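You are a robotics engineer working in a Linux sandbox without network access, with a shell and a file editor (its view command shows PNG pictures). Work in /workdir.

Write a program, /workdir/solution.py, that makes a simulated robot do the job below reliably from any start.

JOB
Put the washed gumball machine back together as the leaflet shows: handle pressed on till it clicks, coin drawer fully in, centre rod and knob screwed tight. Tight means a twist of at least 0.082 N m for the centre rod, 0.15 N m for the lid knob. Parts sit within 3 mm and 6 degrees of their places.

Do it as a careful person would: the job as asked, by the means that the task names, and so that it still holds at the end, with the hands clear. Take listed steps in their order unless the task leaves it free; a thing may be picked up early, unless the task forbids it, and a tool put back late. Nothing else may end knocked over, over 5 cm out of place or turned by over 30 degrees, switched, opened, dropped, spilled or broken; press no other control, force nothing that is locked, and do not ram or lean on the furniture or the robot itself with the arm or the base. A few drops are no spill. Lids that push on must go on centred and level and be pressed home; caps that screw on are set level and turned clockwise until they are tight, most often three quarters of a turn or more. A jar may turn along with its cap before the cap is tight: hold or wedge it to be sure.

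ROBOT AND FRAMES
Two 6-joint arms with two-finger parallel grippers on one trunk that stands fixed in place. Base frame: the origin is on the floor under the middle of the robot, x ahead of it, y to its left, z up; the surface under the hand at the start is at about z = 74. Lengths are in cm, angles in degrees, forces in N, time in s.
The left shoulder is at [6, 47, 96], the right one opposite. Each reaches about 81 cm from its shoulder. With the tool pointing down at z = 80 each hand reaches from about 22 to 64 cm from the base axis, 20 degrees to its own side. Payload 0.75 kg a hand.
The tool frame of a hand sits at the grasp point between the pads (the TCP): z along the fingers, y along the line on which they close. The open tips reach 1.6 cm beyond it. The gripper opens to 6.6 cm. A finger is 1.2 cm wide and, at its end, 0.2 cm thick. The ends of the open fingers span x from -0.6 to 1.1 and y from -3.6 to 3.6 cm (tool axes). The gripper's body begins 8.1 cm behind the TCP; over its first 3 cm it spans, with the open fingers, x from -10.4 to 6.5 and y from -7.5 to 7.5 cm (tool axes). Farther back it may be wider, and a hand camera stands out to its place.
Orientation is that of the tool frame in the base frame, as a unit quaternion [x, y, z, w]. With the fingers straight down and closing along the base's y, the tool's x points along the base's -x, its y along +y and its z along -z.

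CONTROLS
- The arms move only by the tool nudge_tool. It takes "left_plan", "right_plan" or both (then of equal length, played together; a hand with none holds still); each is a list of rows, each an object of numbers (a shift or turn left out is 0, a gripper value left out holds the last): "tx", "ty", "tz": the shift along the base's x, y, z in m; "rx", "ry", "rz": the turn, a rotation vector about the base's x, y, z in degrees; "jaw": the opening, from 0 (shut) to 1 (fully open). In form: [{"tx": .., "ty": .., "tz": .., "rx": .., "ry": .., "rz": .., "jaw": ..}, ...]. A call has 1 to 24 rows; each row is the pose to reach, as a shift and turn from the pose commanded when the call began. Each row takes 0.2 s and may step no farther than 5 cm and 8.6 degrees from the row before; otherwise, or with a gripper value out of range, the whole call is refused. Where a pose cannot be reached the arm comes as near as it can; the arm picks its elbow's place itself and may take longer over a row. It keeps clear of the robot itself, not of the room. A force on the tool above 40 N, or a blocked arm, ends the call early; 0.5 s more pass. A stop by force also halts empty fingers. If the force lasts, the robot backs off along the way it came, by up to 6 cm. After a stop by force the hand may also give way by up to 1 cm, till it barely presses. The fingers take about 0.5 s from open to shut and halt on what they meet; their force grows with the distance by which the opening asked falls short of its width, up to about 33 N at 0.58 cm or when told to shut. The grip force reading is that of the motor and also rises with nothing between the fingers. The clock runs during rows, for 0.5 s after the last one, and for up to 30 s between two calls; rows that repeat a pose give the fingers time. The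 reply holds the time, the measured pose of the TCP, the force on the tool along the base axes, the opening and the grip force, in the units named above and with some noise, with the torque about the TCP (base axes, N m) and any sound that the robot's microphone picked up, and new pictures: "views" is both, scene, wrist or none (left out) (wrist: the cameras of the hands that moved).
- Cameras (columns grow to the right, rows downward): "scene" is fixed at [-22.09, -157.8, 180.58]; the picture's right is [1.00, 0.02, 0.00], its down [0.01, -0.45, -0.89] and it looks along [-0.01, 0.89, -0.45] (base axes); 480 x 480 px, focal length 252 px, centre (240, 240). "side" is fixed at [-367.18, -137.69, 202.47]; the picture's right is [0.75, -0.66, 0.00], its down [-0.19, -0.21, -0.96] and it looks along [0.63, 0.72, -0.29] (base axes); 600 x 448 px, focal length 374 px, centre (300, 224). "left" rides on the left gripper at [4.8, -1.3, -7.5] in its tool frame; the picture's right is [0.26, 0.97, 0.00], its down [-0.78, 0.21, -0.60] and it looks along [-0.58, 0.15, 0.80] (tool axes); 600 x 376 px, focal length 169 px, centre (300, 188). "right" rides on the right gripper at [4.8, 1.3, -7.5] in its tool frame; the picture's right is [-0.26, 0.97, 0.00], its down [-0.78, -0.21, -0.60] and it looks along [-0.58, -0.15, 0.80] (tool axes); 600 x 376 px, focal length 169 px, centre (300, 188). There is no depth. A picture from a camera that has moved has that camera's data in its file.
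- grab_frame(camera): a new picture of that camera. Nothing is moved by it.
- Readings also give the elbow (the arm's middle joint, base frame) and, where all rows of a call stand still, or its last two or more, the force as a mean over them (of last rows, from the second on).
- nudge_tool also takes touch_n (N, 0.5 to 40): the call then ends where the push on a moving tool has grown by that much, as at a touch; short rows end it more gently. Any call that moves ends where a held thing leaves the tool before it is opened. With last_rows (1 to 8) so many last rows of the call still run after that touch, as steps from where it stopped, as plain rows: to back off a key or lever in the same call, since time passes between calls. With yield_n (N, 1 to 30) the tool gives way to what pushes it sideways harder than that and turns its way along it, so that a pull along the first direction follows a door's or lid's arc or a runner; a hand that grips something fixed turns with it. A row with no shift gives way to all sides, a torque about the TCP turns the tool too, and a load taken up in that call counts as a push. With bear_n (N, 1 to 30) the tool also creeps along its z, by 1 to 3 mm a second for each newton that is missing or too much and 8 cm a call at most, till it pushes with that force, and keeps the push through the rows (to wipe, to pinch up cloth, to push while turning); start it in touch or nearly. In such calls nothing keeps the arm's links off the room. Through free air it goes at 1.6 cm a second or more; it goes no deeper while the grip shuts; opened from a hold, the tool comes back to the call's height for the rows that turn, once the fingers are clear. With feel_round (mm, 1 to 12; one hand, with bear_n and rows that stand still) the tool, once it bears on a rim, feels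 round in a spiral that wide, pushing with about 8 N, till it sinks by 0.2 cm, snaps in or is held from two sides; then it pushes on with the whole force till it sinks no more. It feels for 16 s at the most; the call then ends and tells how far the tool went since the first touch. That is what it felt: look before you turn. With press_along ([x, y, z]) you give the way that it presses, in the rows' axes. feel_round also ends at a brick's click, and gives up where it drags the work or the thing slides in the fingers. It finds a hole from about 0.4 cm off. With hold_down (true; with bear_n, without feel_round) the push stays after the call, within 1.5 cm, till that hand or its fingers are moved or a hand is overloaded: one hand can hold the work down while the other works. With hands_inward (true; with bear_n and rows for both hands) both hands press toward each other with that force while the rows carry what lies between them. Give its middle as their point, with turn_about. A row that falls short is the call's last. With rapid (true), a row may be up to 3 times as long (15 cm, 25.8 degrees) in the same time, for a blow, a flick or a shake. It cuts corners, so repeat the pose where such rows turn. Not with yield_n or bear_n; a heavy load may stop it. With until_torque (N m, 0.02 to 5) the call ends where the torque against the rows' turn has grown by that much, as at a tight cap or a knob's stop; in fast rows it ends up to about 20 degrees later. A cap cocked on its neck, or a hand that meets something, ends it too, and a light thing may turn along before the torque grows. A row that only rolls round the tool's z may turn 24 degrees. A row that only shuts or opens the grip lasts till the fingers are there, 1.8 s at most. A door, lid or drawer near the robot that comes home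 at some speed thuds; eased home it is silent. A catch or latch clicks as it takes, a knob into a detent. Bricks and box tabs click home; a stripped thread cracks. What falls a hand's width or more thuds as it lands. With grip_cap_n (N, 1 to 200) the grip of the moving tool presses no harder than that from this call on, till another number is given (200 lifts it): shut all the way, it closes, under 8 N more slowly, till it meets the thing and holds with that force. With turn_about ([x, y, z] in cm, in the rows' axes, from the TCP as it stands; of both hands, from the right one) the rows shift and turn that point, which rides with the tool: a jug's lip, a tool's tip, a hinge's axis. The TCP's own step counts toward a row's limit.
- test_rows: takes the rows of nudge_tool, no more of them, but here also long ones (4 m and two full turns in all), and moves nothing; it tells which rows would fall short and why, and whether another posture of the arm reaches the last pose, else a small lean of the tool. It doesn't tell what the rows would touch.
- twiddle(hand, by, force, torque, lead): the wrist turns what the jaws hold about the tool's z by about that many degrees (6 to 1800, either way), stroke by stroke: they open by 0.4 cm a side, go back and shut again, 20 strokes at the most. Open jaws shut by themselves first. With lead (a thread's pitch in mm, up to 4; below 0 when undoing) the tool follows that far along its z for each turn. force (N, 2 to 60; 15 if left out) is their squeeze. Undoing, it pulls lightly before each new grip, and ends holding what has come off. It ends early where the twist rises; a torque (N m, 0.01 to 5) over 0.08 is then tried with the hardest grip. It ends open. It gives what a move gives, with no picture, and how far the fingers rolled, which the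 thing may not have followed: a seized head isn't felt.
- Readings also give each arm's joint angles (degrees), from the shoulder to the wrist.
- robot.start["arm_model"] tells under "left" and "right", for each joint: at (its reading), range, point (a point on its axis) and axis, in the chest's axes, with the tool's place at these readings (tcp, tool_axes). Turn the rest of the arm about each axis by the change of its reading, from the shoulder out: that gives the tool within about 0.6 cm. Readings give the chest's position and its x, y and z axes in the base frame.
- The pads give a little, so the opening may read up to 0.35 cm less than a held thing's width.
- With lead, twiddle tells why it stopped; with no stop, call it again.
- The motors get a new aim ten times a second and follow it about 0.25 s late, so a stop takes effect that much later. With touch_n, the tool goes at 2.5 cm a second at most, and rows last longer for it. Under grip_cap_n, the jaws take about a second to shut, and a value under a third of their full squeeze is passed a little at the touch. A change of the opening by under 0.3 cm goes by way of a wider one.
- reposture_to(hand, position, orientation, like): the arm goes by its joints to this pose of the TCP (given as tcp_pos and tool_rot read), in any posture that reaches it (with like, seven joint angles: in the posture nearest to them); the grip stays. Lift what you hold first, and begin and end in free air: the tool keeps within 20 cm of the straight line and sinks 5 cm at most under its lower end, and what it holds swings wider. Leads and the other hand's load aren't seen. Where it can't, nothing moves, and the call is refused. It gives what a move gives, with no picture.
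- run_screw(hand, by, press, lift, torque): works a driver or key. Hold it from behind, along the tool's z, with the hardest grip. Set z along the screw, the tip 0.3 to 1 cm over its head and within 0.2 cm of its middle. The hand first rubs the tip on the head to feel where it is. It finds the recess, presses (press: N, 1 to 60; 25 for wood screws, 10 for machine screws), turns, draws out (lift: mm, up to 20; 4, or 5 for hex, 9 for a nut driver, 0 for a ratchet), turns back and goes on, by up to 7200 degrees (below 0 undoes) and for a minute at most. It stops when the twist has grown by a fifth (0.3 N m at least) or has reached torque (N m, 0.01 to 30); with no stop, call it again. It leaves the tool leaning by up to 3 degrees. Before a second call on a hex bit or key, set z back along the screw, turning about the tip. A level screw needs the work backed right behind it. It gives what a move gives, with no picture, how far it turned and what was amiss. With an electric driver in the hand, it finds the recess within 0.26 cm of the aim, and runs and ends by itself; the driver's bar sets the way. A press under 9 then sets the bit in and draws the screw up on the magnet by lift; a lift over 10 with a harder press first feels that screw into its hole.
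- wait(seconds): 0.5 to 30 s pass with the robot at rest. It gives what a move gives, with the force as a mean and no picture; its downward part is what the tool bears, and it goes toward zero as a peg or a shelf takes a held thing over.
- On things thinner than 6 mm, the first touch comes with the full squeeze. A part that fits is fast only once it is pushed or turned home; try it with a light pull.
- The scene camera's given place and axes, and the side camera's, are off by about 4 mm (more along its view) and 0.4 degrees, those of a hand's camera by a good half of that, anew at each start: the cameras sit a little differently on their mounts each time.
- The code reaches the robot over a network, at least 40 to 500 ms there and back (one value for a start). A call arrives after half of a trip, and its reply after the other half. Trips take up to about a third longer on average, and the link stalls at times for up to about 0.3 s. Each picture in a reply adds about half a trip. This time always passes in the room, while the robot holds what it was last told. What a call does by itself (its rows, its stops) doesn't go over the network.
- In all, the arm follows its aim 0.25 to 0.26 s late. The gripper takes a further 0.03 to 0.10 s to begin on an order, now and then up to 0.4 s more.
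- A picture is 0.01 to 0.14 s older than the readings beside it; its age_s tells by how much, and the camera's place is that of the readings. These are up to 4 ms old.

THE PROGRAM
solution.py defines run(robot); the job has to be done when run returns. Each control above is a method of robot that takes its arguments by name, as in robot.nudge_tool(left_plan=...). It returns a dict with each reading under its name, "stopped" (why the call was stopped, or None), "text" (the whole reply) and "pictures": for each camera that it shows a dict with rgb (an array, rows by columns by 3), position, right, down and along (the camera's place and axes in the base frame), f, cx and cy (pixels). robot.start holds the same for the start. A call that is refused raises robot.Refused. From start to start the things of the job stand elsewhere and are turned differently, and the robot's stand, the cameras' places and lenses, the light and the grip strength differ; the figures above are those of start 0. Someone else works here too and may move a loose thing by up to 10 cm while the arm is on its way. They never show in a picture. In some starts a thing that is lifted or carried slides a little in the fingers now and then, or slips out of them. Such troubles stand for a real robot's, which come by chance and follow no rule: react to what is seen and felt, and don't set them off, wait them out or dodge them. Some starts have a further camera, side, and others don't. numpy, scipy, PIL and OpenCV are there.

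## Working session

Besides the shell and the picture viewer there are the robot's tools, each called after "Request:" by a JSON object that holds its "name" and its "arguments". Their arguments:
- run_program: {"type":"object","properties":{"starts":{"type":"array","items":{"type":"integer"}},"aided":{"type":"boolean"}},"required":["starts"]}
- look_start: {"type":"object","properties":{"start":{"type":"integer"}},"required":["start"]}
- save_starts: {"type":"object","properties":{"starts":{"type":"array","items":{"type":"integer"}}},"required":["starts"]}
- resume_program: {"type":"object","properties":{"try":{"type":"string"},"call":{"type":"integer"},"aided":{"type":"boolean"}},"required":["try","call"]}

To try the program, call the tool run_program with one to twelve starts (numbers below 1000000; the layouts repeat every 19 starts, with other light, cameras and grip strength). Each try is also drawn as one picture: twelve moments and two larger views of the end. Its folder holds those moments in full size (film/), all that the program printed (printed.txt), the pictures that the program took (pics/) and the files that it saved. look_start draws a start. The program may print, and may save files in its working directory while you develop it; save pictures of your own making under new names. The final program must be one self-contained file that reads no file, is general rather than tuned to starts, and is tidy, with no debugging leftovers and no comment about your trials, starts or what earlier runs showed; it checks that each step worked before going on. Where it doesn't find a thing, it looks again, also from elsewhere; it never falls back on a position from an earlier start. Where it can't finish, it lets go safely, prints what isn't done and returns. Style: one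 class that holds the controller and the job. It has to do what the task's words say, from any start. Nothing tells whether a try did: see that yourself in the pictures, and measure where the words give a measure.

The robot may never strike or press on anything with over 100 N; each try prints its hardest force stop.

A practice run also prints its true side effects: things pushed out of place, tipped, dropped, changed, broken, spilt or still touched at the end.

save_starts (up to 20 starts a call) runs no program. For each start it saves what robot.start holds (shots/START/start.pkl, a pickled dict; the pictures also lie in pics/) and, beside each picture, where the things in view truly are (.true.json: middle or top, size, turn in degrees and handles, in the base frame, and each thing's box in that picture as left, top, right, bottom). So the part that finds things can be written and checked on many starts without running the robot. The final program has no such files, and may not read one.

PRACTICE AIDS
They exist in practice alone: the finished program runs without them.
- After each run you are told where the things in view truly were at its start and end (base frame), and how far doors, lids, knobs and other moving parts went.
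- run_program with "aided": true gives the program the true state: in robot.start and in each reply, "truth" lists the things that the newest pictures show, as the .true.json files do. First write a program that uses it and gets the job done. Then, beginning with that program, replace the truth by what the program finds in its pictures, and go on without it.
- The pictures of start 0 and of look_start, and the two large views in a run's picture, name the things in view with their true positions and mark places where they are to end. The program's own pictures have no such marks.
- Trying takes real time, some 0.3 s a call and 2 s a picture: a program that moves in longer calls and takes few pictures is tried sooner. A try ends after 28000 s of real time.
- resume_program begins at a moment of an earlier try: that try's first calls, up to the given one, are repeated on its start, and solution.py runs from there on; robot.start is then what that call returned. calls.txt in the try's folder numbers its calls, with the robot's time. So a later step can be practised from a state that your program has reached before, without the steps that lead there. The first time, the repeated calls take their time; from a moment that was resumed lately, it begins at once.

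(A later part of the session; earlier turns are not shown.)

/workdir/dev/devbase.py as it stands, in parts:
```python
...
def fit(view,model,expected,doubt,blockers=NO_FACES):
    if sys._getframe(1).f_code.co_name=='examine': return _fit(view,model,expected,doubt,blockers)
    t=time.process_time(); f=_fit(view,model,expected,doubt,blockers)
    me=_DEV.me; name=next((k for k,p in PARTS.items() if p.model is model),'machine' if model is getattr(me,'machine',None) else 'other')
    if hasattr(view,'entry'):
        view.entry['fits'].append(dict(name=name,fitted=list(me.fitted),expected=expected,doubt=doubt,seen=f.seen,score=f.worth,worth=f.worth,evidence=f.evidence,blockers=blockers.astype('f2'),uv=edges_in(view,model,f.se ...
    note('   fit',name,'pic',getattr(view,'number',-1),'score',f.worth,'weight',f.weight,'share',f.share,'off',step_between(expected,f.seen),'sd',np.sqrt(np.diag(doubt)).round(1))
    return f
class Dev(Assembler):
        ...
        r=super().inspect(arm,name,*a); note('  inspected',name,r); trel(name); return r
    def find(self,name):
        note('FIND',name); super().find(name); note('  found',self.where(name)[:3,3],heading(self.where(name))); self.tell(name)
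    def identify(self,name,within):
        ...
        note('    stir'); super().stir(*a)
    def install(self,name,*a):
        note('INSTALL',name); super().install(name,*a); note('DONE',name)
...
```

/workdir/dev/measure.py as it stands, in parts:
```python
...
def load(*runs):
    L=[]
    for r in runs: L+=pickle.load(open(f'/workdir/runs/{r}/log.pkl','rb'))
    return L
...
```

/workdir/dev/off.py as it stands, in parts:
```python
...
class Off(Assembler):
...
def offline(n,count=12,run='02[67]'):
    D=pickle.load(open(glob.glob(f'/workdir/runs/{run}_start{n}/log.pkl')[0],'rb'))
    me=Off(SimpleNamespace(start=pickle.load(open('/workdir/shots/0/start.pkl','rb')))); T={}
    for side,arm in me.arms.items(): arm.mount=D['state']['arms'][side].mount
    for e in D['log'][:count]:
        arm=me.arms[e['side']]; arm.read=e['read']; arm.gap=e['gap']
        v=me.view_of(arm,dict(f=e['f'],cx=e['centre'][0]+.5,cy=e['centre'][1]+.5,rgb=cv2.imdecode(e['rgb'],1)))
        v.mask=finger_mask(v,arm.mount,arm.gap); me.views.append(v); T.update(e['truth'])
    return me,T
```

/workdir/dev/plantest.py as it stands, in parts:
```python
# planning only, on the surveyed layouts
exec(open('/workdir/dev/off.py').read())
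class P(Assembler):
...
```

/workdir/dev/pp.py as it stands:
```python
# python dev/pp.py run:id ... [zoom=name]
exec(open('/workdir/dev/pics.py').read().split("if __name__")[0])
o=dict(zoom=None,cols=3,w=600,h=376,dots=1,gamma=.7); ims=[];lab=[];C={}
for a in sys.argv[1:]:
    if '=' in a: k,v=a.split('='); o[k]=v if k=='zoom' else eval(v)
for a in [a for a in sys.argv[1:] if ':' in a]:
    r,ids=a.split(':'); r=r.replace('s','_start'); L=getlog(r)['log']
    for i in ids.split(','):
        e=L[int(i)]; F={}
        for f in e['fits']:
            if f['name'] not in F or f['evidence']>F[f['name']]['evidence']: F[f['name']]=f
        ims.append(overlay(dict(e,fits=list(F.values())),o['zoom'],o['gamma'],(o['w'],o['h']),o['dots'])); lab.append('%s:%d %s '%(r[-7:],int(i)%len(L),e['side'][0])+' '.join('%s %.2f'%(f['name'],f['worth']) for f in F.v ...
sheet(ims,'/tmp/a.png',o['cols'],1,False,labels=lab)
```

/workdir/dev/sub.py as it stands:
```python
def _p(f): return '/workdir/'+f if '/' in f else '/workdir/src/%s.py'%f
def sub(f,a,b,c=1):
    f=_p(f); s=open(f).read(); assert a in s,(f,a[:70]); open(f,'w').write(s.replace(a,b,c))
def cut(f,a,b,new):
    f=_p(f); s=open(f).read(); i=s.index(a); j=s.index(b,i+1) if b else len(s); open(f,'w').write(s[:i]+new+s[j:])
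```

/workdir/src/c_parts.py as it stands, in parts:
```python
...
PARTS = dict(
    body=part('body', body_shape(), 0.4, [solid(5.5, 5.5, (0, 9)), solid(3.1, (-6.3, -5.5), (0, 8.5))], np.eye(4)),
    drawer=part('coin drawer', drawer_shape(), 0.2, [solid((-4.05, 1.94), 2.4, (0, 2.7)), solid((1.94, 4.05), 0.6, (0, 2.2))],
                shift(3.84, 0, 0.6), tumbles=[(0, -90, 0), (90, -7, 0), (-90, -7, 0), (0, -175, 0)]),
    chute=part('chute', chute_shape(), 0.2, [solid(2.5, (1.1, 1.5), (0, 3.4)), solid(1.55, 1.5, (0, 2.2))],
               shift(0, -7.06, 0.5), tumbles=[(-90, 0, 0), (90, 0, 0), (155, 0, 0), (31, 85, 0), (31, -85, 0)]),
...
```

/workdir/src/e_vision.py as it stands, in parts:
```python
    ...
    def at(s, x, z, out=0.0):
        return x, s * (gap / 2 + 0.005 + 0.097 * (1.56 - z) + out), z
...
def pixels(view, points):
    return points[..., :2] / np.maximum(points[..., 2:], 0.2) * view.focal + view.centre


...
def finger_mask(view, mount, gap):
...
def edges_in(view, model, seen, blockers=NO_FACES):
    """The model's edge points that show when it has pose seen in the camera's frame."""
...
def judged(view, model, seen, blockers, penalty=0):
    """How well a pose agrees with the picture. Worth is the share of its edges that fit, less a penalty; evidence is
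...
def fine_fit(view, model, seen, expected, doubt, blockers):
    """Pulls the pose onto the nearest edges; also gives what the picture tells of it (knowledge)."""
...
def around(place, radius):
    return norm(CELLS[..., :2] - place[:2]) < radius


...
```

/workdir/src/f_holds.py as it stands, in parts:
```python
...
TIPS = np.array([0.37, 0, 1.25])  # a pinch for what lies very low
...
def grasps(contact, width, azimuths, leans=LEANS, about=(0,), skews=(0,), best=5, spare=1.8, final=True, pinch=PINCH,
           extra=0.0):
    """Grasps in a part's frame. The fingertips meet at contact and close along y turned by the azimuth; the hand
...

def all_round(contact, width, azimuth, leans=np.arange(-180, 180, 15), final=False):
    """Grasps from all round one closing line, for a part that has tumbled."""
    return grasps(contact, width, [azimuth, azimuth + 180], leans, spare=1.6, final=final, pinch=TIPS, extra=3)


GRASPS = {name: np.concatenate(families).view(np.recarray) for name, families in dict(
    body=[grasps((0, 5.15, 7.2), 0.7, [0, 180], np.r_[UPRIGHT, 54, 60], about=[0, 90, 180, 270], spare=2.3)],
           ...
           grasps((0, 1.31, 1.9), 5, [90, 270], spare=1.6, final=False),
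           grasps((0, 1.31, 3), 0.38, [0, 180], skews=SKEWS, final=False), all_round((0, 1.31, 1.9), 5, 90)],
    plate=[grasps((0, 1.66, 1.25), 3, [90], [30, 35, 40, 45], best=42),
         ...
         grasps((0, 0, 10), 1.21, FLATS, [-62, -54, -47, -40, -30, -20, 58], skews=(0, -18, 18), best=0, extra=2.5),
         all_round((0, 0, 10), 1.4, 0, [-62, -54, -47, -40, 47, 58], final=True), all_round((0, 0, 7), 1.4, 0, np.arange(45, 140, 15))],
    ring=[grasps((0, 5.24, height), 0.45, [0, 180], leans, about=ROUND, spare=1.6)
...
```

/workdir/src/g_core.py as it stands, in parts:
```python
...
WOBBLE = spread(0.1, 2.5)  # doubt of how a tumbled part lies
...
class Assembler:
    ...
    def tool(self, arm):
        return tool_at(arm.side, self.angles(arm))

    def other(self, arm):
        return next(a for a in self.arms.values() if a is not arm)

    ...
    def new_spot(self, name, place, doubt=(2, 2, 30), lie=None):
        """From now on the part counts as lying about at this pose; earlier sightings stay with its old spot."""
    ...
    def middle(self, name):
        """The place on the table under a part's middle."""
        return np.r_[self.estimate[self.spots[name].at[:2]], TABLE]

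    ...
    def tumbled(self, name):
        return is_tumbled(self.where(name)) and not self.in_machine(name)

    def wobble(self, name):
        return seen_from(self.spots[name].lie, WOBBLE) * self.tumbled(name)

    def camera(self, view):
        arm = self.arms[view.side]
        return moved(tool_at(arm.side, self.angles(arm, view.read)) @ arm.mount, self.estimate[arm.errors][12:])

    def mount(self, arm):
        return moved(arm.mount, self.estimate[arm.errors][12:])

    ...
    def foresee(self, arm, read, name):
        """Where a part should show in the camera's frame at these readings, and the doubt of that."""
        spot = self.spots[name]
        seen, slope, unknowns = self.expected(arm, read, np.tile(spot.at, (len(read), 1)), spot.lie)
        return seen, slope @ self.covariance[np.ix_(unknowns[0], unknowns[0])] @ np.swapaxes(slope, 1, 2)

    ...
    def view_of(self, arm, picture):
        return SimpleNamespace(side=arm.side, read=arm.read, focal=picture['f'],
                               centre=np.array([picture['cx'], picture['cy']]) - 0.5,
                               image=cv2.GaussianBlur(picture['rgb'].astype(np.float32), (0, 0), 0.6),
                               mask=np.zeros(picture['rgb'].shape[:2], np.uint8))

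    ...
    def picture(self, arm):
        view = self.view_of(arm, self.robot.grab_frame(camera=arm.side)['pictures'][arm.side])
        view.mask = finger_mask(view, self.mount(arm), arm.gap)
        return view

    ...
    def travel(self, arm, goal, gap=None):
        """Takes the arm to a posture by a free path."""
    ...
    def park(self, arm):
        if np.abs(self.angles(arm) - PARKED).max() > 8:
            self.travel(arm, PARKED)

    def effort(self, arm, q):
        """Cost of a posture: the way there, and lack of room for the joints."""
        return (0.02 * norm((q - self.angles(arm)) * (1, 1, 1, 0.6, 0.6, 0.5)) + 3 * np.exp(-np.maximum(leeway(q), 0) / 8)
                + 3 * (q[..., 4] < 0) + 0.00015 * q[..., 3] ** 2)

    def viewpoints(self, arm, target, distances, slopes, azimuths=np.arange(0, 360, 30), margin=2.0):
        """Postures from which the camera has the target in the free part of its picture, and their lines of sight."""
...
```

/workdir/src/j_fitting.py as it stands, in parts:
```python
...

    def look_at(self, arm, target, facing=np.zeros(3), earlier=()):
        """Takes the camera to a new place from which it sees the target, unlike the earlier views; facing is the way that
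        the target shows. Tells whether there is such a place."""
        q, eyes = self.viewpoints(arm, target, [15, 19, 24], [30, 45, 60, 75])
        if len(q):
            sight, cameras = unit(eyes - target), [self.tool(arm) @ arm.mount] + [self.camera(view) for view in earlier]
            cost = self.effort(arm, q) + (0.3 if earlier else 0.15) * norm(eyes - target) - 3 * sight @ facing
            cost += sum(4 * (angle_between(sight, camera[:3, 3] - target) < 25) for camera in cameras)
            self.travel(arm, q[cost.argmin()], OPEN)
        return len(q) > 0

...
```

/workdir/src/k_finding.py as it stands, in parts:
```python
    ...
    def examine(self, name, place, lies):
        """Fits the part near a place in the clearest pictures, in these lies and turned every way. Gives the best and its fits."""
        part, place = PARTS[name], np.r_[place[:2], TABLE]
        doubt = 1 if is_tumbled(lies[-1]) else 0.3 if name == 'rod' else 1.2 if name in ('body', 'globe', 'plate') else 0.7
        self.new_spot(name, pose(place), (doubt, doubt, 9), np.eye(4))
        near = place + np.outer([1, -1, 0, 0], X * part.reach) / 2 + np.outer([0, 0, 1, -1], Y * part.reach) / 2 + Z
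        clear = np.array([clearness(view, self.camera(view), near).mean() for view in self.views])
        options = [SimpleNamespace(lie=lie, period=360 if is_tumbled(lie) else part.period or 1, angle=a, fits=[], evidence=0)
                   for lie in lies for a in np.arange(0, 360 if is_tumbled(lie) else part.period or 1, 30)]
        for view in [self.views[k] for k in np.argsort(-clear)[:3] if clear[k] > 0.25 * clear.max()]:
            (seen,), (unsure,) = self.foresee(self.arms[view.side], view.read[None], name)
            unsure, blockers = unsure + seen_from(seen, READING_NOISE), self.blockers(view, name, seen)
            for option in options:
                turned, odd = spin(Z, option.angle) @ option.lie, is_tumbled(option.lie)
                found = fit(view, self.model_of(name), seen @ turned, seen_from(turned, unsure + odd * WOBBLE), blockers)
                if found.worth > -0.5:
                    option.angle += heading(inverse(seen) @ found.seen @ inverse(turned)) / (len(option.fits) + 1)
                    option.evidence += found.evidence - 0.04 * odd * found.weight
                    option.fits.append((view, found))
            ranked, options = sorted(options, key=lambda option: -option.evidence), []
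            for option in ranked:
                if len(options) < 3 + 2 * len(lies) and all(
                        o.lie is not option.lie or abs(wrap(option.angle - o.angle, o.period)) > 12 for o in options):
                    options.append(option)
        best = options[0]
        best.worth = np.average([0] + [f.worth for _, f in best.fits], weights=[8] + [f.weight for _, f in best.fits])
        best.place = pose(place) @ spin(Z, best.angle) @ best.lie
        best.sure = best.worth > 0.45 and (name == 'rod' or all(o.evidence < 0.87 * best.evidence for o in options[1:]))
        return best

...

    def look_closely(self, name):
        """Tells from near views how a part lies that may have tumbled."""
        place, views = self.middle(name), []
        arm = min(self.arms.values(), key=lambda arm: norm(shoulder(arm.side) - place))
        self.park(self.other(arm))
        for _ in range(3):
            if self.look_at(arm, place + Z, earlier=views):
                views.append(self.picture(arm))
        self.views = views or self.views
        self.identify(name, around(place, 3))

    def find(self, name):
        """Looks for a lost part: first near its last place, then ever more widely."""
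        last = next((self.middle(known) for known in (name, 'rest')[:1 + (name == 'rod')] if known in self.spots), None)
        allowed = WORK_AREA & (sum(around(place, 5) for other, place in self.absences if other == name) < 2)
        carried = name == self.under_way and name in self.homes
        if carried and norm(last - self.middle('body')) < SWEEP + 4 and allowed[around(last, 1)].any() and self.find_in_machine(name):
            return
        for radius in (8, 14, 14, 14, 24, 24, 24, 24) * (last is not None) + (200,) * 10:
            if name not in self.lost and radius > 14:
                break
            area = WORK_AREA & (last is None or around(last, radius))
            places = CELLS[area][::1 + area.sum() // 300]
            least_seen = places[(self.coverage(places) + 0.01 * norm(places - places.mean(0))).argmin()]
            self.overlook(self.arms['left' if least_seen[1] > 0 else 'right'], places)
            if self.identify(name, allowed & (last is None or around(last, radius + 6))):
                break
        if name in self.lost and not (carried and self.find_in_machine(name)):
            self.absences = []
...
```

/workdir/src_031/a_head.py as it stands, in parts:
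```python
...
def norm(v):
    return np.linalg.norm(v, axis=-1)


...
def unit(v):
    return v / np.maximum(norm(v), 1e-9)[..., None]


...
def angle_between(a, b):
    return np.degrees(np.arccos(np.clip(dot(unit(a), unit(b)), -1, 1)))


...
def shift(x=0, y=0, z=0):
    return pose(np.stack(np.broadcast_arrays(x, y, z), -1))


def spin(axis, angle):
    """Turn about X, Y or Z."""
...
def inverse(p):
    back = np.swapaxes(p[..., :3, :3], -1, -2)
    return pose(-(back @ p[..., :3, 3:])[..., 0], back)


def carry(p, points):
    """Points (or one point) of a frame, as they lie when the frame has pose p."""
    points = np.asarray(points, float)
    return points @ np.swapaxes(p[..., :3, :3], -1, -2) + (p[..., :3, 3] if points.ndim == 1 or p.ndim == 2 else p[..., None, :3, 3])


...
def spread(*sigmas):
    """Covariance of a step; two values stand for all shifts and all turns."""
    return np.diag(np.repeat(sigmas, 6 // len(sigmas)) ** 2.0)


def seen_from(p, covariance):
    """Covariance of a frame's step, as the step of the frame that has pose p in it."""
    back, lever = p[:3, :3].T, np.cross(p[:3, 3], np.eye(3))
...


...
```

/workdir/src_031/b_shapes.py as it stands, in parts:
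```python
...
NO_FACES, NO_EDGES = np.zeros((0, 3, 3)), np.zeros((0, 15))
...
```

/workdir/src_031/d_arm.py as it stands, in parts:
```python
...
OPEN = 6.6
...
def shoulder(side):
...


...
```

```bash
cd /workdir && grep -v -E "head pan|   fit |offset" runs/032_start0/notes.txt | cut -c1-200 | head -150
```

```text
[64 c29 p12]   identify rod False
[64 c29 p12] FIND rod
[103 c32 p13]   found [ 47.33 -26.71  74.71] -7.93
[103 c32 p13]    truth rod [47.3, -26.9, 81.9] yaw -68.00 tilt 0 [74.9, 88.9]
[148 c47 p19] TEST handle [1]
[148 c47 p19] MOVE handle inf [ 30.25 -42.3 ] up [ 0.    0.99 -0.12]
[148 c47 p19] setup the handle is out of reach
[157 c51 p19] END handle
[157 c51 p19]    truth handle [62.7, -18.0, 75.2] yaw 129.00 tilt 0 [74.0, 76.4]
[157 c51 p19] TEST knob [1]
[157 c51 p19] MOVE knob inf [ 36.35 -43.97] up [0. 1. 0.]
[157 c51 p19] setup the lid knob is out of reach
[167 c55 p19] END knob
[167 c55 p19]    truth knob [53.7, -7.2, 74.9] yaw 40.00 tilt 0 [74.0, 75.8]
[167 c55 p19] TEST plate [1, 2]
[167 c55 p19] MOVE plate 10.03 [ 41.65 -37.22] up [ 0.   -1.   -0.05]
[167 c55 p19]   take plate right lean 47.00 cost 10.03
[195 c68 p21]     gap 2.91 of 3.00
[223 c79 p24]    truth plate [42.0, -38.2, 76.4] yaw -159.00 tilt 90 [74.0, 78.8]
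[223 c79 p24]   take plate right lean 135.00 cost 31.80
[240 c88 p26]     gap 4.92 of 5.00
[256 c94 p27]   gaps [6.61, 0.0]
[256 c94 p27] setup the coin plate slipped out of the fingers
[264 c98 p27] FIND plate
[268 c100 p28]      examine [ 42.  -12.5] worth 0.32 ev 1.69 lie [1] 186.31
[268 c100 p28]      examine [ 34.5 -22. ] worth 0.59 ev 13.33 lie [2] 6.41
[268 c100 p28]      examine [ 32.59 -22.73] worth 0.55 ev 12.26 lie [2] 187.82
[268 c100 p28]   identify plate False lie [2] [ 32.83 -20.72] 6.39 views [27] cpu 14.75
[288 c102 p29]      examine [ 42.5 -12.5] worth 0.15 ev -11.36 lie [2] 176.17
[288 c102 p29]      examine [ 32.83 -20.72] worth 0.77 ev 41.31 lie [2] 6.29
[288 c102 p29]   identify plate False lie [2] [ 32.76 -20.66] 6.27 views [27, 28] cpu 10.32
[301 c104 p30]      examine [ 32.76 -20.66] worth 0.82 ev 66.86 lie [2] 6.63
[301 c104 p30]   identify plate False lie [2] [ 32.74 -20.66] 6.62 views [27, 28, 29] cpu 6.33
[312 c106 p31]      examine [ 49. -12.] worth 0.31 ev 0.92 lie [1] 41.87
[312 c106 p31]      examine [ 32.74 -20.66] worth 0.82 ev 66.87 lie [2] 6.64
[312 c106 p31]   identify plate False lie [2] [ 32.74 -20.66] 6.63 views [27, 28, 29, 30] cpu 11.74
[335 c112 p34]      examine [ 32.74 -20.66] worth 0.73 ev 93.34 lie [2] 187.06
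[335 c112 p34]   identify plate False lie [2] [ 32.67 -20.73] -172.95 views [31, 32, 33] cpu 6.27
[335 c112 p34]   found [ 32.67 -20.74  75.39] -172.95
[335 c112 p34]    truth plate [32.7, -20.9, 74.8] yaw 6.00 tilt 180 [74.0, 75.7]
[335 c112 p34] MOVE plate 18.37 [ 34.14 -37.33] up [ 0.   -1.   -0.05]
[335 c112 p34]   take plate right lean 135.00 cost 18.37
[362 c121 p36]     gap 4.91 of 5.00
[382 c132 p39]   gaps [6.59, 0.0]
[382 c132 p39] TROUBLE the coin plate is not where it was lose < lose < sight < put_down < move
[388 c135 p39] FIND plate
[391 c137 p40]      examine [ 41.5 -48. ] worth 0.43 ev 9.42 lie [1] 180.36
[391 c137 p40]      examine [ 34.28 -38.11] worth 0.66 ev 19.45 lie [2] 192.78
[391 c137 p40]   identify plate False lie [2] [ 34.9  -40.76] -167.20 views [39] cpu 8.42
[404 c139 p41]      examine [ 34.9  -40.76] worth 0.70 ev 35.19 lie [2] 12.69
[404 c139 p41]   identify plate False lie [2] [ 34.91 -40.77] 12.71 views [39, 40] cpu 5.20
[413 c141 p42]      examine [ 34.91 -40.77] worth 0.71 ev 51.72 lie [2] 192.71
[413 c141 p42]   identify plate False lie [2] [ 34.9  -40.77] -167.31 views [39, 40, 41] cpu 6.24
[423 c143 p43]      examine [ 34.9  -40.77] worth 0.76 ev 60.57 lie [2] 192.97
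[423 c143 p43]   identify plate False lie [2] [ 34.92 -40.77] -167.05 views [39, 40, 41, 42] cpu 6.32
[440 c149 p46]      examine [ 34.92 -40.77] worth 0.74 ev 94.01 lie [2] 12.80
[440 c149 p46]   identify plate False lie [2] [ 34.86 -40.71] 12.80 views [43, 44, 45] cpu 6.06
[440 c149 p46]   found [ 34.86 -40.71  75.41] 12.80
[440 c149 p46]    truth plate [34.8, -41.0, 74.8] yaw 12.00 tilt 180 [74.0, 75.7]
[440 c149 p46] MOVE plate 18.11 [ 39.61 -38.47] up [ 0.   -1.   -0.05]
[440 c149 p46]   take plate right lean 135.00 cost 18.11
[464 c158 p48]     gap 4.90 of 5.00
[489 c169 p51]    truth plate [40.4, -39.2, 76.4] yaw -131.00 tilt 90 [74.0, 78.8]
[489 c169 p51] MOVE plate 5.30 [ 29.53 -40.88] up [0. 0. 1.]
[489 c169 p51]   take plate right lean 40.00 cost 5.30
[509 c181 p53]     gap 2.90 of 3.00
[530 c192 p56]    truth plate [29.2, -41.1, 74.8] yaw -172.00 tilt 0 [74.0, 75.7]
[530 c192 p56] END plate
[530 c192 p56]    truth plate [29.2, -41.1, 74.8] yaw -172.00 tilt 0 [74.0, 75.7]
[530 c192 p56] TEST chute [1]
[530 c192 p56] MOVE globe 3.73 [43.33 26.78] up [0. 0. 1.]
[530 c192 p56]   take globe left lean 10.00 cost 3.73
[553 c202 p58]     gap 0.22 of 0.30
[571 c212 p61]    truth globe [43.5, 26.5, 79.0] yaw -41.00 tilt 0 [74.0, 84.0]
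[571 c212 p61] MOVE chute inf [52.96 46.55] up [ 0. -1.  0.]
[571 c212 p61] setup the chute is out of reach
[580 c216 p61] END chute
[580 c216 p61]    truth chute [62.3, 0.1, 75.7] yaw 102.00 tilt 0 [74.0, 77.4]
[580 c216 p61] TEST drawer [2]
[580 c216 p61]   take drawer right lean 40.00 cost 5.53
[608 c228 p63]     gap 0.18 of 0.30
[623 c235 p64]   gaps [2.16, 3.55]
[623 c235 p64] setup the coin drawer slipped out of the fingers
[630 c239 p64] FIND drawer
[635 c241 p65]      examine [ 33.5 -34. ] worth 0.67 ev 26.96 lie [4] -5.07
[635 c241 p65]   identify drawer False lie [4] [ 32.55 -33.73] -5.11 views [64] cpu 9.07
[649 c243 p66]      examine [ 33.5 -34. ] worth 0.61 ev 54.54 lie [0] 175.02
[649 c243 p66]      examine [ 23.5 -23.5] worth 0.32 ev 0.13 lie [2] 138.29
[649 c243 p66]   identify drawer False lie [0] [ 32.5  -33.77] 175.10 views [64, 65] cpu 16.57
[668 c245 p67]      examine [ 33.5 -34. ] worth 0.61 ev 76.25 lie [0] 174.81
[668 c245 p67]      examine [ 23. -17.] worth 0.27 ev -3.59 lie [3] 84.59
[668 c245 p67]   identify drawer False lie [0] [ 32.52 -33.78] 174.92 views [64, 65, 66] cpu 20.24
[700 c248 p68]      examine [ 33.5 -34. ] worth 0.62 ev 87.21 lie [0] 175.05
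[700 c248 p68]   identify drawer False lie [0] [ 32.5  -33.75] 175.09 views [64, 65, 66, 67] cpu 12.21
[723 c254 p71]      examine [ 33.5 -34. ] worth 0.66 ev 206.15 lie [0] 175.23
[723 c254 p71]   identify drawer True lie [0] [ 32.54 -33.73] 175.22 views [68, 69, 70] cpu 13.19
[723 c254 p71]   found [ 32.54 -33.73  73.81] 175.22
[723 c254 p71]    truth drawer [32.4, -34.0, 75.3] yaw 175.00 tilt 0 [74.0, 76.7]
[723 c254 p71] END drawer
[723 c254 p71]    truth drawer [32.4, -34.0, 75.3] yaw 175.00 tilt 0 [74.0, 76.7]
[723 c254 p71] TEST rod []
[723 c254 p71] DRAG right [36. -7.] -27.62 0.39
[723 c254 p71]   take body right lean 10.00 cost 0.39
[755 c265 p73]     gap 0.69 of 0.70
[769 c274 p76]   now [36.31 -7.38] -29.63
[769 c274 p76]    truth body [36.0, -8.0, 78.5] yaw -30.00 tilt 0 [74.0, 83.0]
[769 c274 p76]   take rod right lean 0.00 cost 0.38
[788 c282 p78]     gap 1.10 of 1.21
[791 c284 p79]   fetched rod hold [ 0.06  0.08  0.05  0.47 -0.65  0.15]
[794 c286 p79]   gaps [3.09, 3.55]
[794 c286 p79] setup the centre rod slipped out of the fingers
[801 c290 p79] FIND rest
[804 c292 p80]   found [ 47.38 -26.66  73.82] 23.87
[804 c292 p80]    truth rest [47.2, -26.9, 75.5] yaw -68.00 tilt 0 [74.0, 77.0]
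[804 c292 p80] FIND rod
[807 c294 p81]      examine [ 47.38 -26.66] worth 0.30 ev 2.14 lie [0] 5.68
[807 c294 p81]      examine [ 54. -26.] worth 0.30 ev -4.29 lie [1] 123.08
[807 c294 p81]      examine [ 38. -33.] worth 0.19 ev -10.04 lie [1] 339.24
[807 c294 p81]      examine [ 44.5 -23.5] worth 0.20 ev -23.09 lie [1] 202.92
[807 c294 p81]   identify rod False
[820 c296 p82]      examine [ 47.38 -26.66] worth 0.26 ev -2.90 lie [0] 1.78
[820 c296 p82]      examine [ 37.5 -33.5] worth 0.18 ev -22.34 lie [1] 168.78
[820 c296 p82]      examine [ 54. -26.] worth 0.30 ev -5.50 lie [1] 122.50
[820 c296 p82]      examine [44.  -9.5] worth 0.16 ev -10.47 lie [1] 296.02
[820 c296 p82]      examine [ 35.5 -15. ] worth 0.09 ev -9.71 lie [1] -0.46
[820 c296 p82]   identify rod False
[833 c298 p83]      examine [ 47.38 -26.66] worth 0.28 ev -0.35 lie [0] 30.62
[833 c298 p83]      examine [ 37.5 -33.5] worth 0.18 ev -22.34 lie [1] 168.78
[833 c298 p83]      examine [ 54. -26.] worth 0.39 ev 13.62 lie [1] 129.51
[833 c298 p83]      examine [44.  -9.5] worth 0.16 ev -10.47 lie [1] 296.02
[833 c298 p83]      examine [ 35.5 -15. ] worth 0.09 ev -9.71 lie [1] -0.46
[833 c298 p83]   identify rod False lie [1] [ 54.87 -26.3 ] 129.26 views [79, 80, 81, 82] cpu 10.45
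[848 c300 p84]      examine [ 47.38 -26.66] worth 0.27 ev -0.90 lie [0] 31.06
[848 c300 p84]      examine [ 37.5 -33.5] worth 0.16 ev -38.44 lie [1] -3.55
[848 c300 p84]      examine [ 54. -26.] worth 0.38 ev 11.35 lie [1] 129.52
[848 c300 p84]      examine [44.5 -9. ] worth 0.19 ev -16.85 lie [1] 71.87
[848 c300 p84]      examine [ 39.  -15.5] worth 0.19 ev -10.00 lie [1] 237.73
[848 c300 p84]   identify rod False lie [1] [ 54.72 -26.12] 129.30 views [79, 80, 81, 82, 83] cpu 11.43
[870 c306 p87]      examine [ 47.38 -26.66] worth 0.12 ev -36.79 lie [0] 46.29
[870 c306 p87]      examine [ 54.5 -26.5] worth 0.41 ev 32.42 lie [1] 128.78
[870 c306 p87]   identify rod False lie [1] [ 55.67 -27.44] 128.85 views [84, 85, 86] cpu 4.33
[870 c306 p87]   found [ 60.06 -32.9   74.43] 128.85
[870 c306 p87]    truth rod [57.0, -29.6, 74.9] yaw 39.00 tilt 90 [74.0, 75.8]
[870 c306 p87] INSTALL rod
[870 c306 p87]   take rod right lean 58.00 cost 8.50
[879 c308 p88]   gaps [2.98, 3.55]
[879 c308 p88] TROUBLE the centre rod is not where it was lose < lose < sight < take < take
[885 c311 p88] FIND rest
[888 c313 p89]   found [ 47.35 -26.65  73.82] 23.51
[888 c313 p89]    truth rest [47.2, -26.9, 75.5] yaw -68.00 tilt 0 [74.0, 77.0]
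```

```bash
cd /workdir && export OMP_NUM_THREADS=1; grep -v -E "head pan|   fit |offset|examine" runs/032_start0/notes.txt | cut -c1-200 | sed -n '/^\[888/,$p' | head -60; python dev/pp.py 032s0:31,32,84,85,86,87 cols=2 dots=0
```

```text
[888 c313 p89]   found [ 47.35 -26.65  73.82] 23.51
[888 c313 p89]    truth rest [47.2, -26.9, 75.5] yaw -68.00 tilt 0 [74.0, 77.0]
[888 c313 p89] FIND rod
[892 c315 p90]   identify rod True lie [1] [ 55.65 -27.39] 128.82 views [88, 89] cpu 11.04
[913 c321 p93]   identify rod True lie [1] [ 55.6  -27.41] 128.95 views [90, 91, 92] cpu 4.18
[913 c321 p93]   found [ 60.   -32.86  74.43] 128.95
[913 c321 p93]    truth rod [57.0, -29.6, 74.9] yaw 39.00 tilt 90 [74.0, 75.8]
[913 c321 p93] INSTALL rod
[913 c321 p93]   take rod right lean 47.00 cost 8.66
[924 c323 p94]   gaps [3.0, 3.55]
[924 c323 p94] TROUBLE the centre rod is not where it was lose < lose < sight < take < take
[930 c326 p94] FIND body
[935 c328 p95]   identify body True lie [0] [36.28 -7.36] -29.64 views [94] cpu 3.56
[935 c328 p95]   found [36.28 -7.36 73.82] -29.64
[935 c328 p95]    truth body [36.0, -8.0, 78.5] yaw -30.00 tilt 0 [74.0, 83.0]
[935 c328 p95] FIND rest
[942 c330 p96]   found [ 47.32 -26.64  73.82] 22.72
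[942 c330 p96]    truth rest [47.2, -26.9, 75.5] yaw -68.00 tilt 0 [74.0, 77.0]
[942 c330 p96] FIND rod
[945 c332 p97]   identify rod False lie [1] [ 55.03 -26.61] -50.82 views [94, 95, 96] cpu 12.81
[961 c334 p98]   identify rod False lie [1] [ 55.46 -27.21] -51.16 views [94, 95, 96, 97] cpu 13.24
[978 c336 p99]   identify rod True lie [1] [ 55.9  -27.83] -51.51 views [94, 95, 96, 97, 98] cpu 12.22
[1002 c342 p102]   identify rod True lie [1] [ 56.09 -28.  ] 128.82 views [99, 100, 101] cpu 5.03
[1002 c342 p102]   found [ 60.48 -33.46  74.43] 128.82
[1002 c342 p102]    truth rod [57.0, -29.6, 74.9] yaw 39.00 tilt 90 [74.0, 75.8]
[1002 c342 p102] INSTALL rod
[1002 c342 p102]   take rod right lean 58.00 cost 9.38
[1026 c352 p104]     gap 1.27 of 1.40
[1029 c354 p105]   fetched rod hold [-0.18 -0.04  0.06 -0.6   1.04 -0.09]
[1050 c362 p108]     stir
[1068 c371 p110]     stir
[1095 c384 p113]   take rod right lean 0.00 cost -0.98
[1108 c391 p115]     gap 1.11 of 1.21
[1128 c395 p116]     stroke True 309.03 z 18.98 gap 1.11
[1160 c407 p117]     stroke True 301.50 z 19.08 gap 1.11
[1188 c418 p118]     stroke True 299.95 z 19.02 gap 1.11
[1221 c432 p119]     stroke True 299.61 z 18.98 gap 1.11
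[1250 c443 p120]     stroke True 300.61 z 19.34 gap 1.11
[1279 c455 p121]     stroke True 299.57 z 19.48 gap 1.12
[1314 c471 p122]     stroke True 299.82 z 19.35 gap 1.11
[1345 c484 p123]     stroke True 299.76 z 19.60 gap 1.11
[1379 c499 p124]     stroke True 300.03 z 19.73 gap 1.11
[1391 c504 p125] TROUBLE the centre rod does not go in attempts < start_thread < screw_in < install < install
[1396 c506 p125] INSTALL rod
[1438 c525 p128]     stroke True 299.48 z 19.83 gap 1.10
[1475 c539 p129]     stroke True 297.46 z 18.74 gap 1.10
[1496 c550 p130]   gaps [0.01, 3.55]
[1496 c550 p130] TROUBLE the centre rod is not on its thread lose < lose < regrip < screw < screw_in
[1501 c553 p130] FIND rest
[1506 c555 p131]   found [ 47.32 -26.64  73.82] 22.78
[1506 c555 p131]    truth rest [47.2, -26.9, 75.5] yaw -68.00 tilt 0 [74.0, 77.0]
[1506 c555 p131] FIND rod
[1519 c559 p133]   inspected rod None
[1519 c559 p133]       TRUE rod in body [ 2.19 -1.79  8.8 ] yaw -172.00 tilt 110 body [36.0, -8.0, 78.5] -30.00 0
[1524 c561 p134]   identify rod True lie [1] [40.32 -1.55] 150.45 views [130, 133] cpu 7.21
[1541 c567 p137]   identify rod False lie [1] [40.57 -1.43] 149.02 views [134, 135, 136] cpu 2.26
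[1541 c567 p137]   found [46.57 -5.03 74.42] 149.02
[1541 c567 p137]    truth rod [37.2, -10.3, 82.8] yaw 158.00 tilt 110 [79.6, 86.1]
[1541 c567 p137] INSTALL rod
[1541 c567 p137] MOVE rod inf [0. 0.] up [0. 0. 1.]
```

View /tmp/a.png

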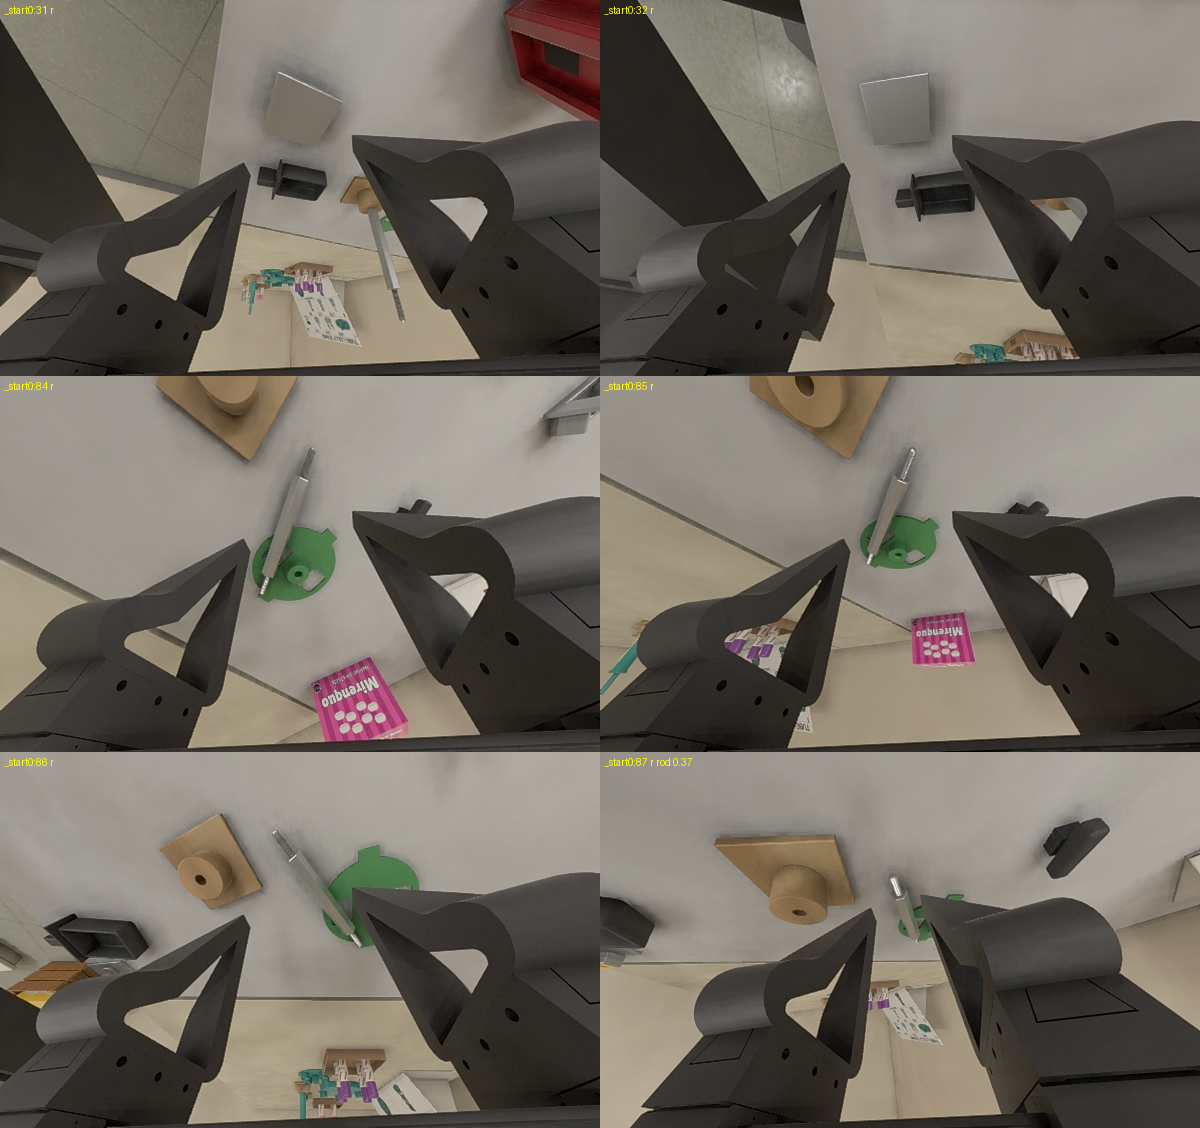

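```bash
cd /workdir && export OMP_NUM_THREADS=1; cat > /tmp/z.py <<'E'
import pickle,cv2,numpy as np
L=pickle.load(open('runs/032_start0/log.pkl','rb'))['log']
def crop(i,x,y,w=130,h=170,s=3):
    im=cv2.imdecode(L[i]['rgb'],1)[...,::-1]; c=im[max(y,0):y+h,x:x+w]; c=cv2.resize(c,None,fx=s,fy=s,interpolation=cv2.INTER_CUBIC); c=np.clip((c.astype(float)-40)*1.7,0,255).astype('u1').copy(); cv2.putText(c,str(i),(4,16),0,.6,(0,255,255)); return c
a=np.hstack([crop(84,225,60),crop(86,250,65),crop(31,320,165)])
b=np.hstack([cv2.resize(cv2.imdecode(L[i]['rgb'],1)[...,::-1],(585,367)) for i in(104,107)])
cv2.imwrite('/tmp/a.png',np.vstack([a,b]))
E
python /tmp/z.py; grep -E "stroke" runs/031_start55/notes.txt | head -8
```

```text
[1011 c484 p126]     stroke True 280.59 z 18.92 gap 1.10
[1038 c495 p127]     stroke True 302.28 z 18.58 gap 1.13
[1062 c505 p128]     stroke True 298.30 z 18.58 gap 1.09
[1091 c517 p129]     stroke True 297.30 z 18.47 gap 1.11
[1116 c526 p130]     stroke True 297.71 z 18.54 gap 1.10
[1146 c538 p131]     stroke True 301.21 z 18.50 gap 1.10
[1172 c549 p132]     stroke False 251.39 z 18.55 gap 1.11
[1487 c687 p166]     stroke True 288.72 z 22.94 gap 2.39
```

View /tmp/a.png

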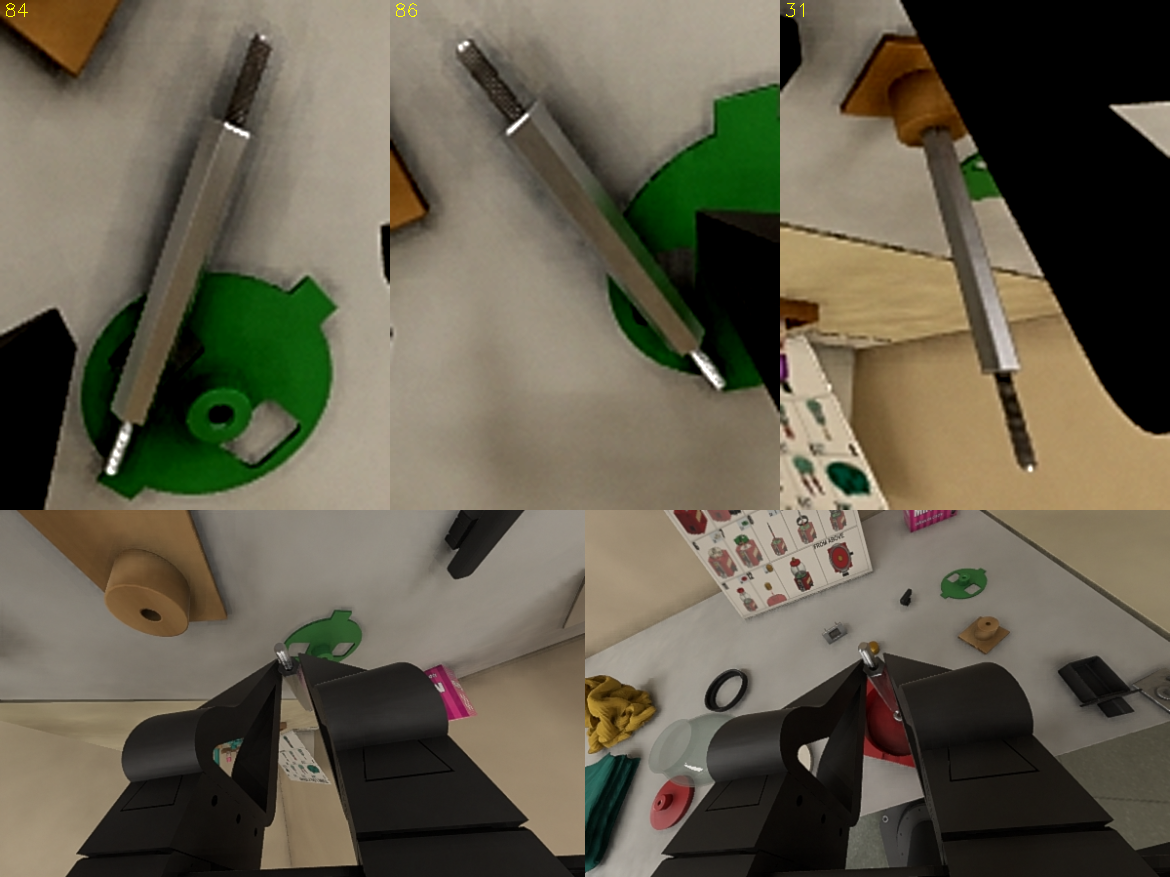

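```bash
cd /workdir && export OMP_NUM_THREADS=1; cat > dev/t_rod.py <<'E'
exec(open('/workdir/dev/off.py').read())
D=pickle.load(open('/workdir/runs/032_start0/log.pkl','rb')); L=D['log']
me=Off(SimpleNamespace(start=pickle.load(open('/workdir/shots/0/start.pkl','rb'))))
def view(i):
    e=L[i]; arm=me.arms[e['side']]; arm.read=e['read']
    v=me.view_of(arm,dict(f=e['f'],cx=e['centre'][0]+.5,cy=e['centre'][1]+.5,rgb=cv2.imdecode(e['rgb'],1))); v.mask=finger_mask(v,e['mount'],e['gap']); v.cam=e['camera']; return v
lie=PARTS['rod'].lies[1]; M=PARTS['rod'].model
base=shift(56.9,-29.3,73.85)@spin(Z,-51)@spin(Y,-2)@shift(z=.2)
flip=shift(z=6.775)@spin(X,180)@shift(z=-6.775)
ims=[]
for i in (84,85,86,90,91,92,99,100,101):
    v=view(i); seen=inverse(v.cam)@base@lie
    f=fit(v,M,seen,seen_from(lie,spread(.3,.3,.2,3,2,2)))
    offs=np.arange(-1.5,1.51,.1)
    E=np.array([[judged(v,M,f.seen@shift(z=o)@k,NO_FACES).evidence for o in offs] for k in(np.eye(4),flip)])
    print(i,'worth %.2f w %.0f'%(f.worth,f.weight),'best',E.max(1),offs[E.argmax(1)],'base',np.median(E).round(1))
    im=np.clip((v.image-40)*1.7,0,255).astype('u1')[...,::-1]; best=f.seen@shift(z=offs[E[0].argmax()])
    for end in(1,13):
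        c=pixels(v,carry(best,Z*end)); T=np.float32([[6,0,90-6*c[0]],[0,6,90-6*c[1]]]); z=cv2.warpAffine(im,T,(180,180),flags=cv2.INTER_CUBIC)
        for p in edges_in(v,M,best).uv: cv2.circle(z,tuple(np.int32(T@np.r_[p,1])),1,(0,0,255),-1)
        ims.append(z)
cv2.imwrite('/tmp/a.png',np.vstack([np.hstack(ims[k:k+6]) for k in(0,6,12)]))
E
python dev/t_rod.py
```

```text
84 worth 0.66 w 117 best [44.18 41.55] [0. 0.] base 33.2
85 worth 0.62 w 101 best [34.09 31.29] [0. 0.] base 22.5
86 worth 0.72 w 122 best [51.8  49.83] [0. 0.] base 37.8
90 worth 0.59 w 125 best [36.7  36.41] [0. 0.] base 26.4
91 worth 0.67 w 107 best [40.28 39.81] [0. 0.] base 32.6
92 worth 0.77 w 167 best [79.78 78.02] [0. 0.] base 64.5
99 worth 0.64 w 130 best [45.94 44.39] [0.1 0. ] base 35.0
100 worth 0.66 w 111 best [40.33 39.19] [0. 0.] base 31.1
101 worth 0.79 w 161 best [80.07 78.39] [0. 0.] base 66.1
```

View /tmp/a.png

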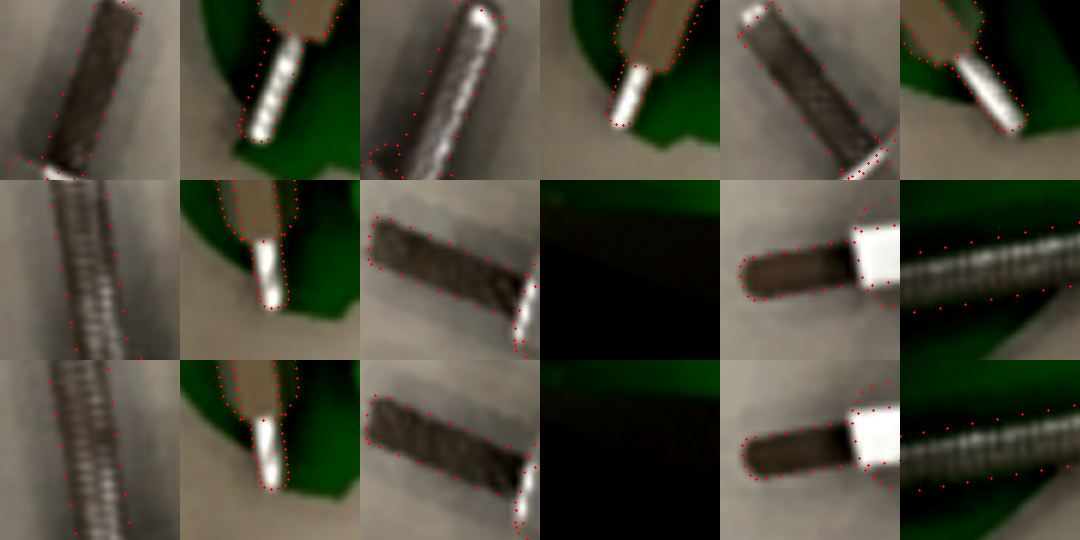

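```bash
cd /workdir && export OMP_NUM_THREADS=1; cat > /tmp/e.py <<'E'
exec(open('/workdir/dev/sub.py').read())
cut('f_holds',"def all_round","GRASPS = {name",'''def all_round(contact, width, azimuth, leans=np.arange(-180, 180, 15)):
    """Grasps from round one closing line, for a part that has tumbled."""
    return np.concatenate([grasps(contact, width, [azimuth + 90 - 90 * s], s * leans, spare=1.6, final=False, pinch=TIPS, extra=3)
                           for s in (1, -1)])


''')
sub('f_holds',"all_round((0, 0, 10), 1.4, 0, [-62, -54, -47, -40, 47, 58], final=True), all_round((0, 0, 7), 1.4, 0, np.arange(45, 140, 15))],",
 "grasps((0, 0, 10), 1.4, [0], [-62, -54, -47, -40], pinch=TIPS, extra=3), all_round((0, 0, 7), 1.4, 180, np.arange(45, 140, 15))],")
sub('f_holds'," all_round((0, 1.31, 1.9), 5, 90)],","\n           all_round((0, 1.31, 1.9), 5, 90), all_round((0, -0.2, 1.3), 3.1, 270, np.arange(60, 140, 15))],")
sub('g_core',"return seen_from(self.spots[name].lie, WOBBLE) * self.tumbled(name)","return seen_from(self.spots[name].lie, WOBBLE) * self.tumbled(name) * (4 if name == 'rod' else 1)")
cut('j_fitting',"    def look_at(","    def install(",'''    def look_at(self, arm, target, facing):
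        """Takes the camera to a new place from which it sees the target, best from where that is facing.
        Tells whether there is such a place."""
        q, eyes = self.viewpoints(arm, target, [15, 19, 24], [30, 45, 60, 75])
        if len(q):
            sight, now = unit(eyes - target), unit(carry(self.tool(arm), arm.mount[:3, 3]) - target)
            cost = self.effort(arm, q) + 0.15 * norm(eyes - target) + 4 * (angle_between(sight, now) < 25) - 3 * sight @ facing
            self.travel(arm, q[cost.argmin()], OPEN)
        return len(q) > 0

''')
cut('k_finding',"    def look_closely(","    def find(",'''    def look_closely(self, name):
        """Tells from near views, taken from several sides, how a part lies that may have tumbled."""
        place, views = self.middle(name), []
        arm = min(self.arms.values(), key=lambda arm: norm(shoulder(arm.side) - place) + 99 * bool(arm.held))
        self.park(self.other(arm))
        for _ in range(4):
            seen_sides = sum((unit((self.camera(view)[:3, 3] - place) * (1, 1, 0)) for view in views), 0.5 * Z)
            if self.look_at(arm, place + Z, -seen_sides if name != 'rod' else Z - seen_sides / 2):
                views.append(self.picture(arm))
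        self.views = views or self.views
        self.identify(name, around(place, 3))
        if name == 'rod' and self.tumbled(name):
            self.find_ends()

    def find_ends(self):
        """The lying rod's long edges fit as well if it is shifted along itself or turned end for end; its ends decide."""
        model, ways, fits = PARTS['rod'].model, shift(z=6.775) @ spin(X, [0, 180]) @ shift(z=-6.775), []
        for view in self.views:
            (seen,), (doubt,) = self.foresee(self.arms[view.side], view.read[None], 'rod')
            doubt += self.wobble('rod')
            shifted = fit(view, model, seen, doubt).seen @ shift(z=np.arange(-4, 4, 0.1))
            seen = fit(view, model, max(shifted, key=lambda there: judged(view, model, there, NO_FACES).evidence), doubt).seen
            fits.append([fine_fit(view, model, seen @ way, seen @ way, spread(0.1, 0.5), NO_FACES) for way in ways])
        best = np.sum([[found.evidence for found in pair] for pair in fits], 0).argmax()
        places = np.array([self.camera(view) @ pair[best].seen for view, pair in zip(self.views, fits)])
        self.new_spot('rod', places[norm(places[:, None, :3, 3] - places[:, :3, 3]).sum(1).argmin()], (0.3, 0.3, 2))

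''')
sub('k_finding',"""        best.sure = best.worth > 0.45 and (name == 'rod' or all(o.evidence < 0.87 * best.evidence for o in options[1:]))
""","""        alone = name == 'rod' or all(o.evidence < 0.87 * best.evidence for o in options[1:])
        best.sure = best.worth > (0.45 if alone else 0.6 if len(lies) > 1 else 1)
""")
sub('k_finding',"seen_from(turned, unsure + odd * WOBBLE), blockers)","seen_from(turned, unsure + odd * WOBBLE * (4 if name == 'rod' else 1)), blockers)")
E
python /tmp/e.py; cat > dev/t_rod.py <<'E'
exec(open('/workdir/dev/off.py').read())
D=pickle.load(open('/workdir/runs/032_start0/log.pkl','rb')); L=D['log']
me=Off(SimpleNamespace(start=pickle.load(open('/workdir/shots/0/start.pkl','rb')))); me.__dict__.update(D['state']); me.machine=PARTS['body'].model
def view(i):
    e=L[i]; arm=me.arms[e['side']]; arm.read=e['read']
    v=me.view_of(arm,dict(f=e['f'],cx=e['centre'][0]+.5,cy=e['centre'][1]+.5,rgb=cv2.imdecode(e['rgb'],1))); v.mask=finger_mask(v,e['mount'],e['gap']); v.cam=e['camera']; return v
lie=PARTS['rod'].lies[1]; me.sightings=[s for s in me.sightings if s.spot.lie[2,2]>.5]
for ids in((84,85,86),(90,91,92),(99,100,101)):
  for x,y,a in((55.67,-27.44,128.85),(55.03,-26.61,-50.8),(57,-29.4,129),(58.5,-31.3,-51)):
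    me.views=[view(i) for i in ids]; me.new_spot('rod',shift(x,y,74)@spin(Z,a)@lie,(.1,.1,.5),lie); t=time.time(); me.find_ends()
    print(ids,(x,y,a),me.middle('rod'),me.estimate[me.spots['rod'].at[2]].round(1),'%.1fs'%(time.time()-t))
E
python dev/t_rod.py
```

```text
(84, 85, 86) (55.67, -27.44, 128.85) [ 57.13 -29.4   74.  ] -52.2 1.9s
(84, 85, 86) (55.03, -26.61, -50.8) [ 57.14 -29.39  74.  ] -51.4 1.4s
(84, 85, 86) (57, -29.4, 129) [ 57.44 -29.77  74.  ] -52.4 1.5s
(84, 85, 86) (58.5, -31.3, -51) [ 57.15 -29.47  74.  ] -51.5 1.4s
(90, 91, 92) (55.67, -27.44, 128.85) [ 56.89 -28.97  74.  ] 129.6 1.3s
(90, 91, 92) (55.03, -26.61, -50.8) [ 57.19 -29.32  74.  ] -49.9 1.7s
(90, 91, 92) (57, -29.4, 129) [ 56.89 -28.95  74.  ] 128.8 1.4s
(90, 91, 92) (58.5, -31.3, -51) [ 57.16 -29.26  74.  ] -51.6 1.3s
(99, 100, 101) (55.67, -27.44, 128.85) [ 57.22 -29.28  74.  ] -50.1 1.4s
(99, 100, 101) (55.03, -26.61, -50.8) [ 57.15 -29.29  74.  ] -51.3 1.6s
(99, 100, 101) (57, -29.4, 129) [ 56.9  -28.97  74.  ] 128.6 1.2s
(99, 100, 101) (58.5, -31.3, -51) [ 57.2  -29.23  74.  ] -51.5 1.2s
```

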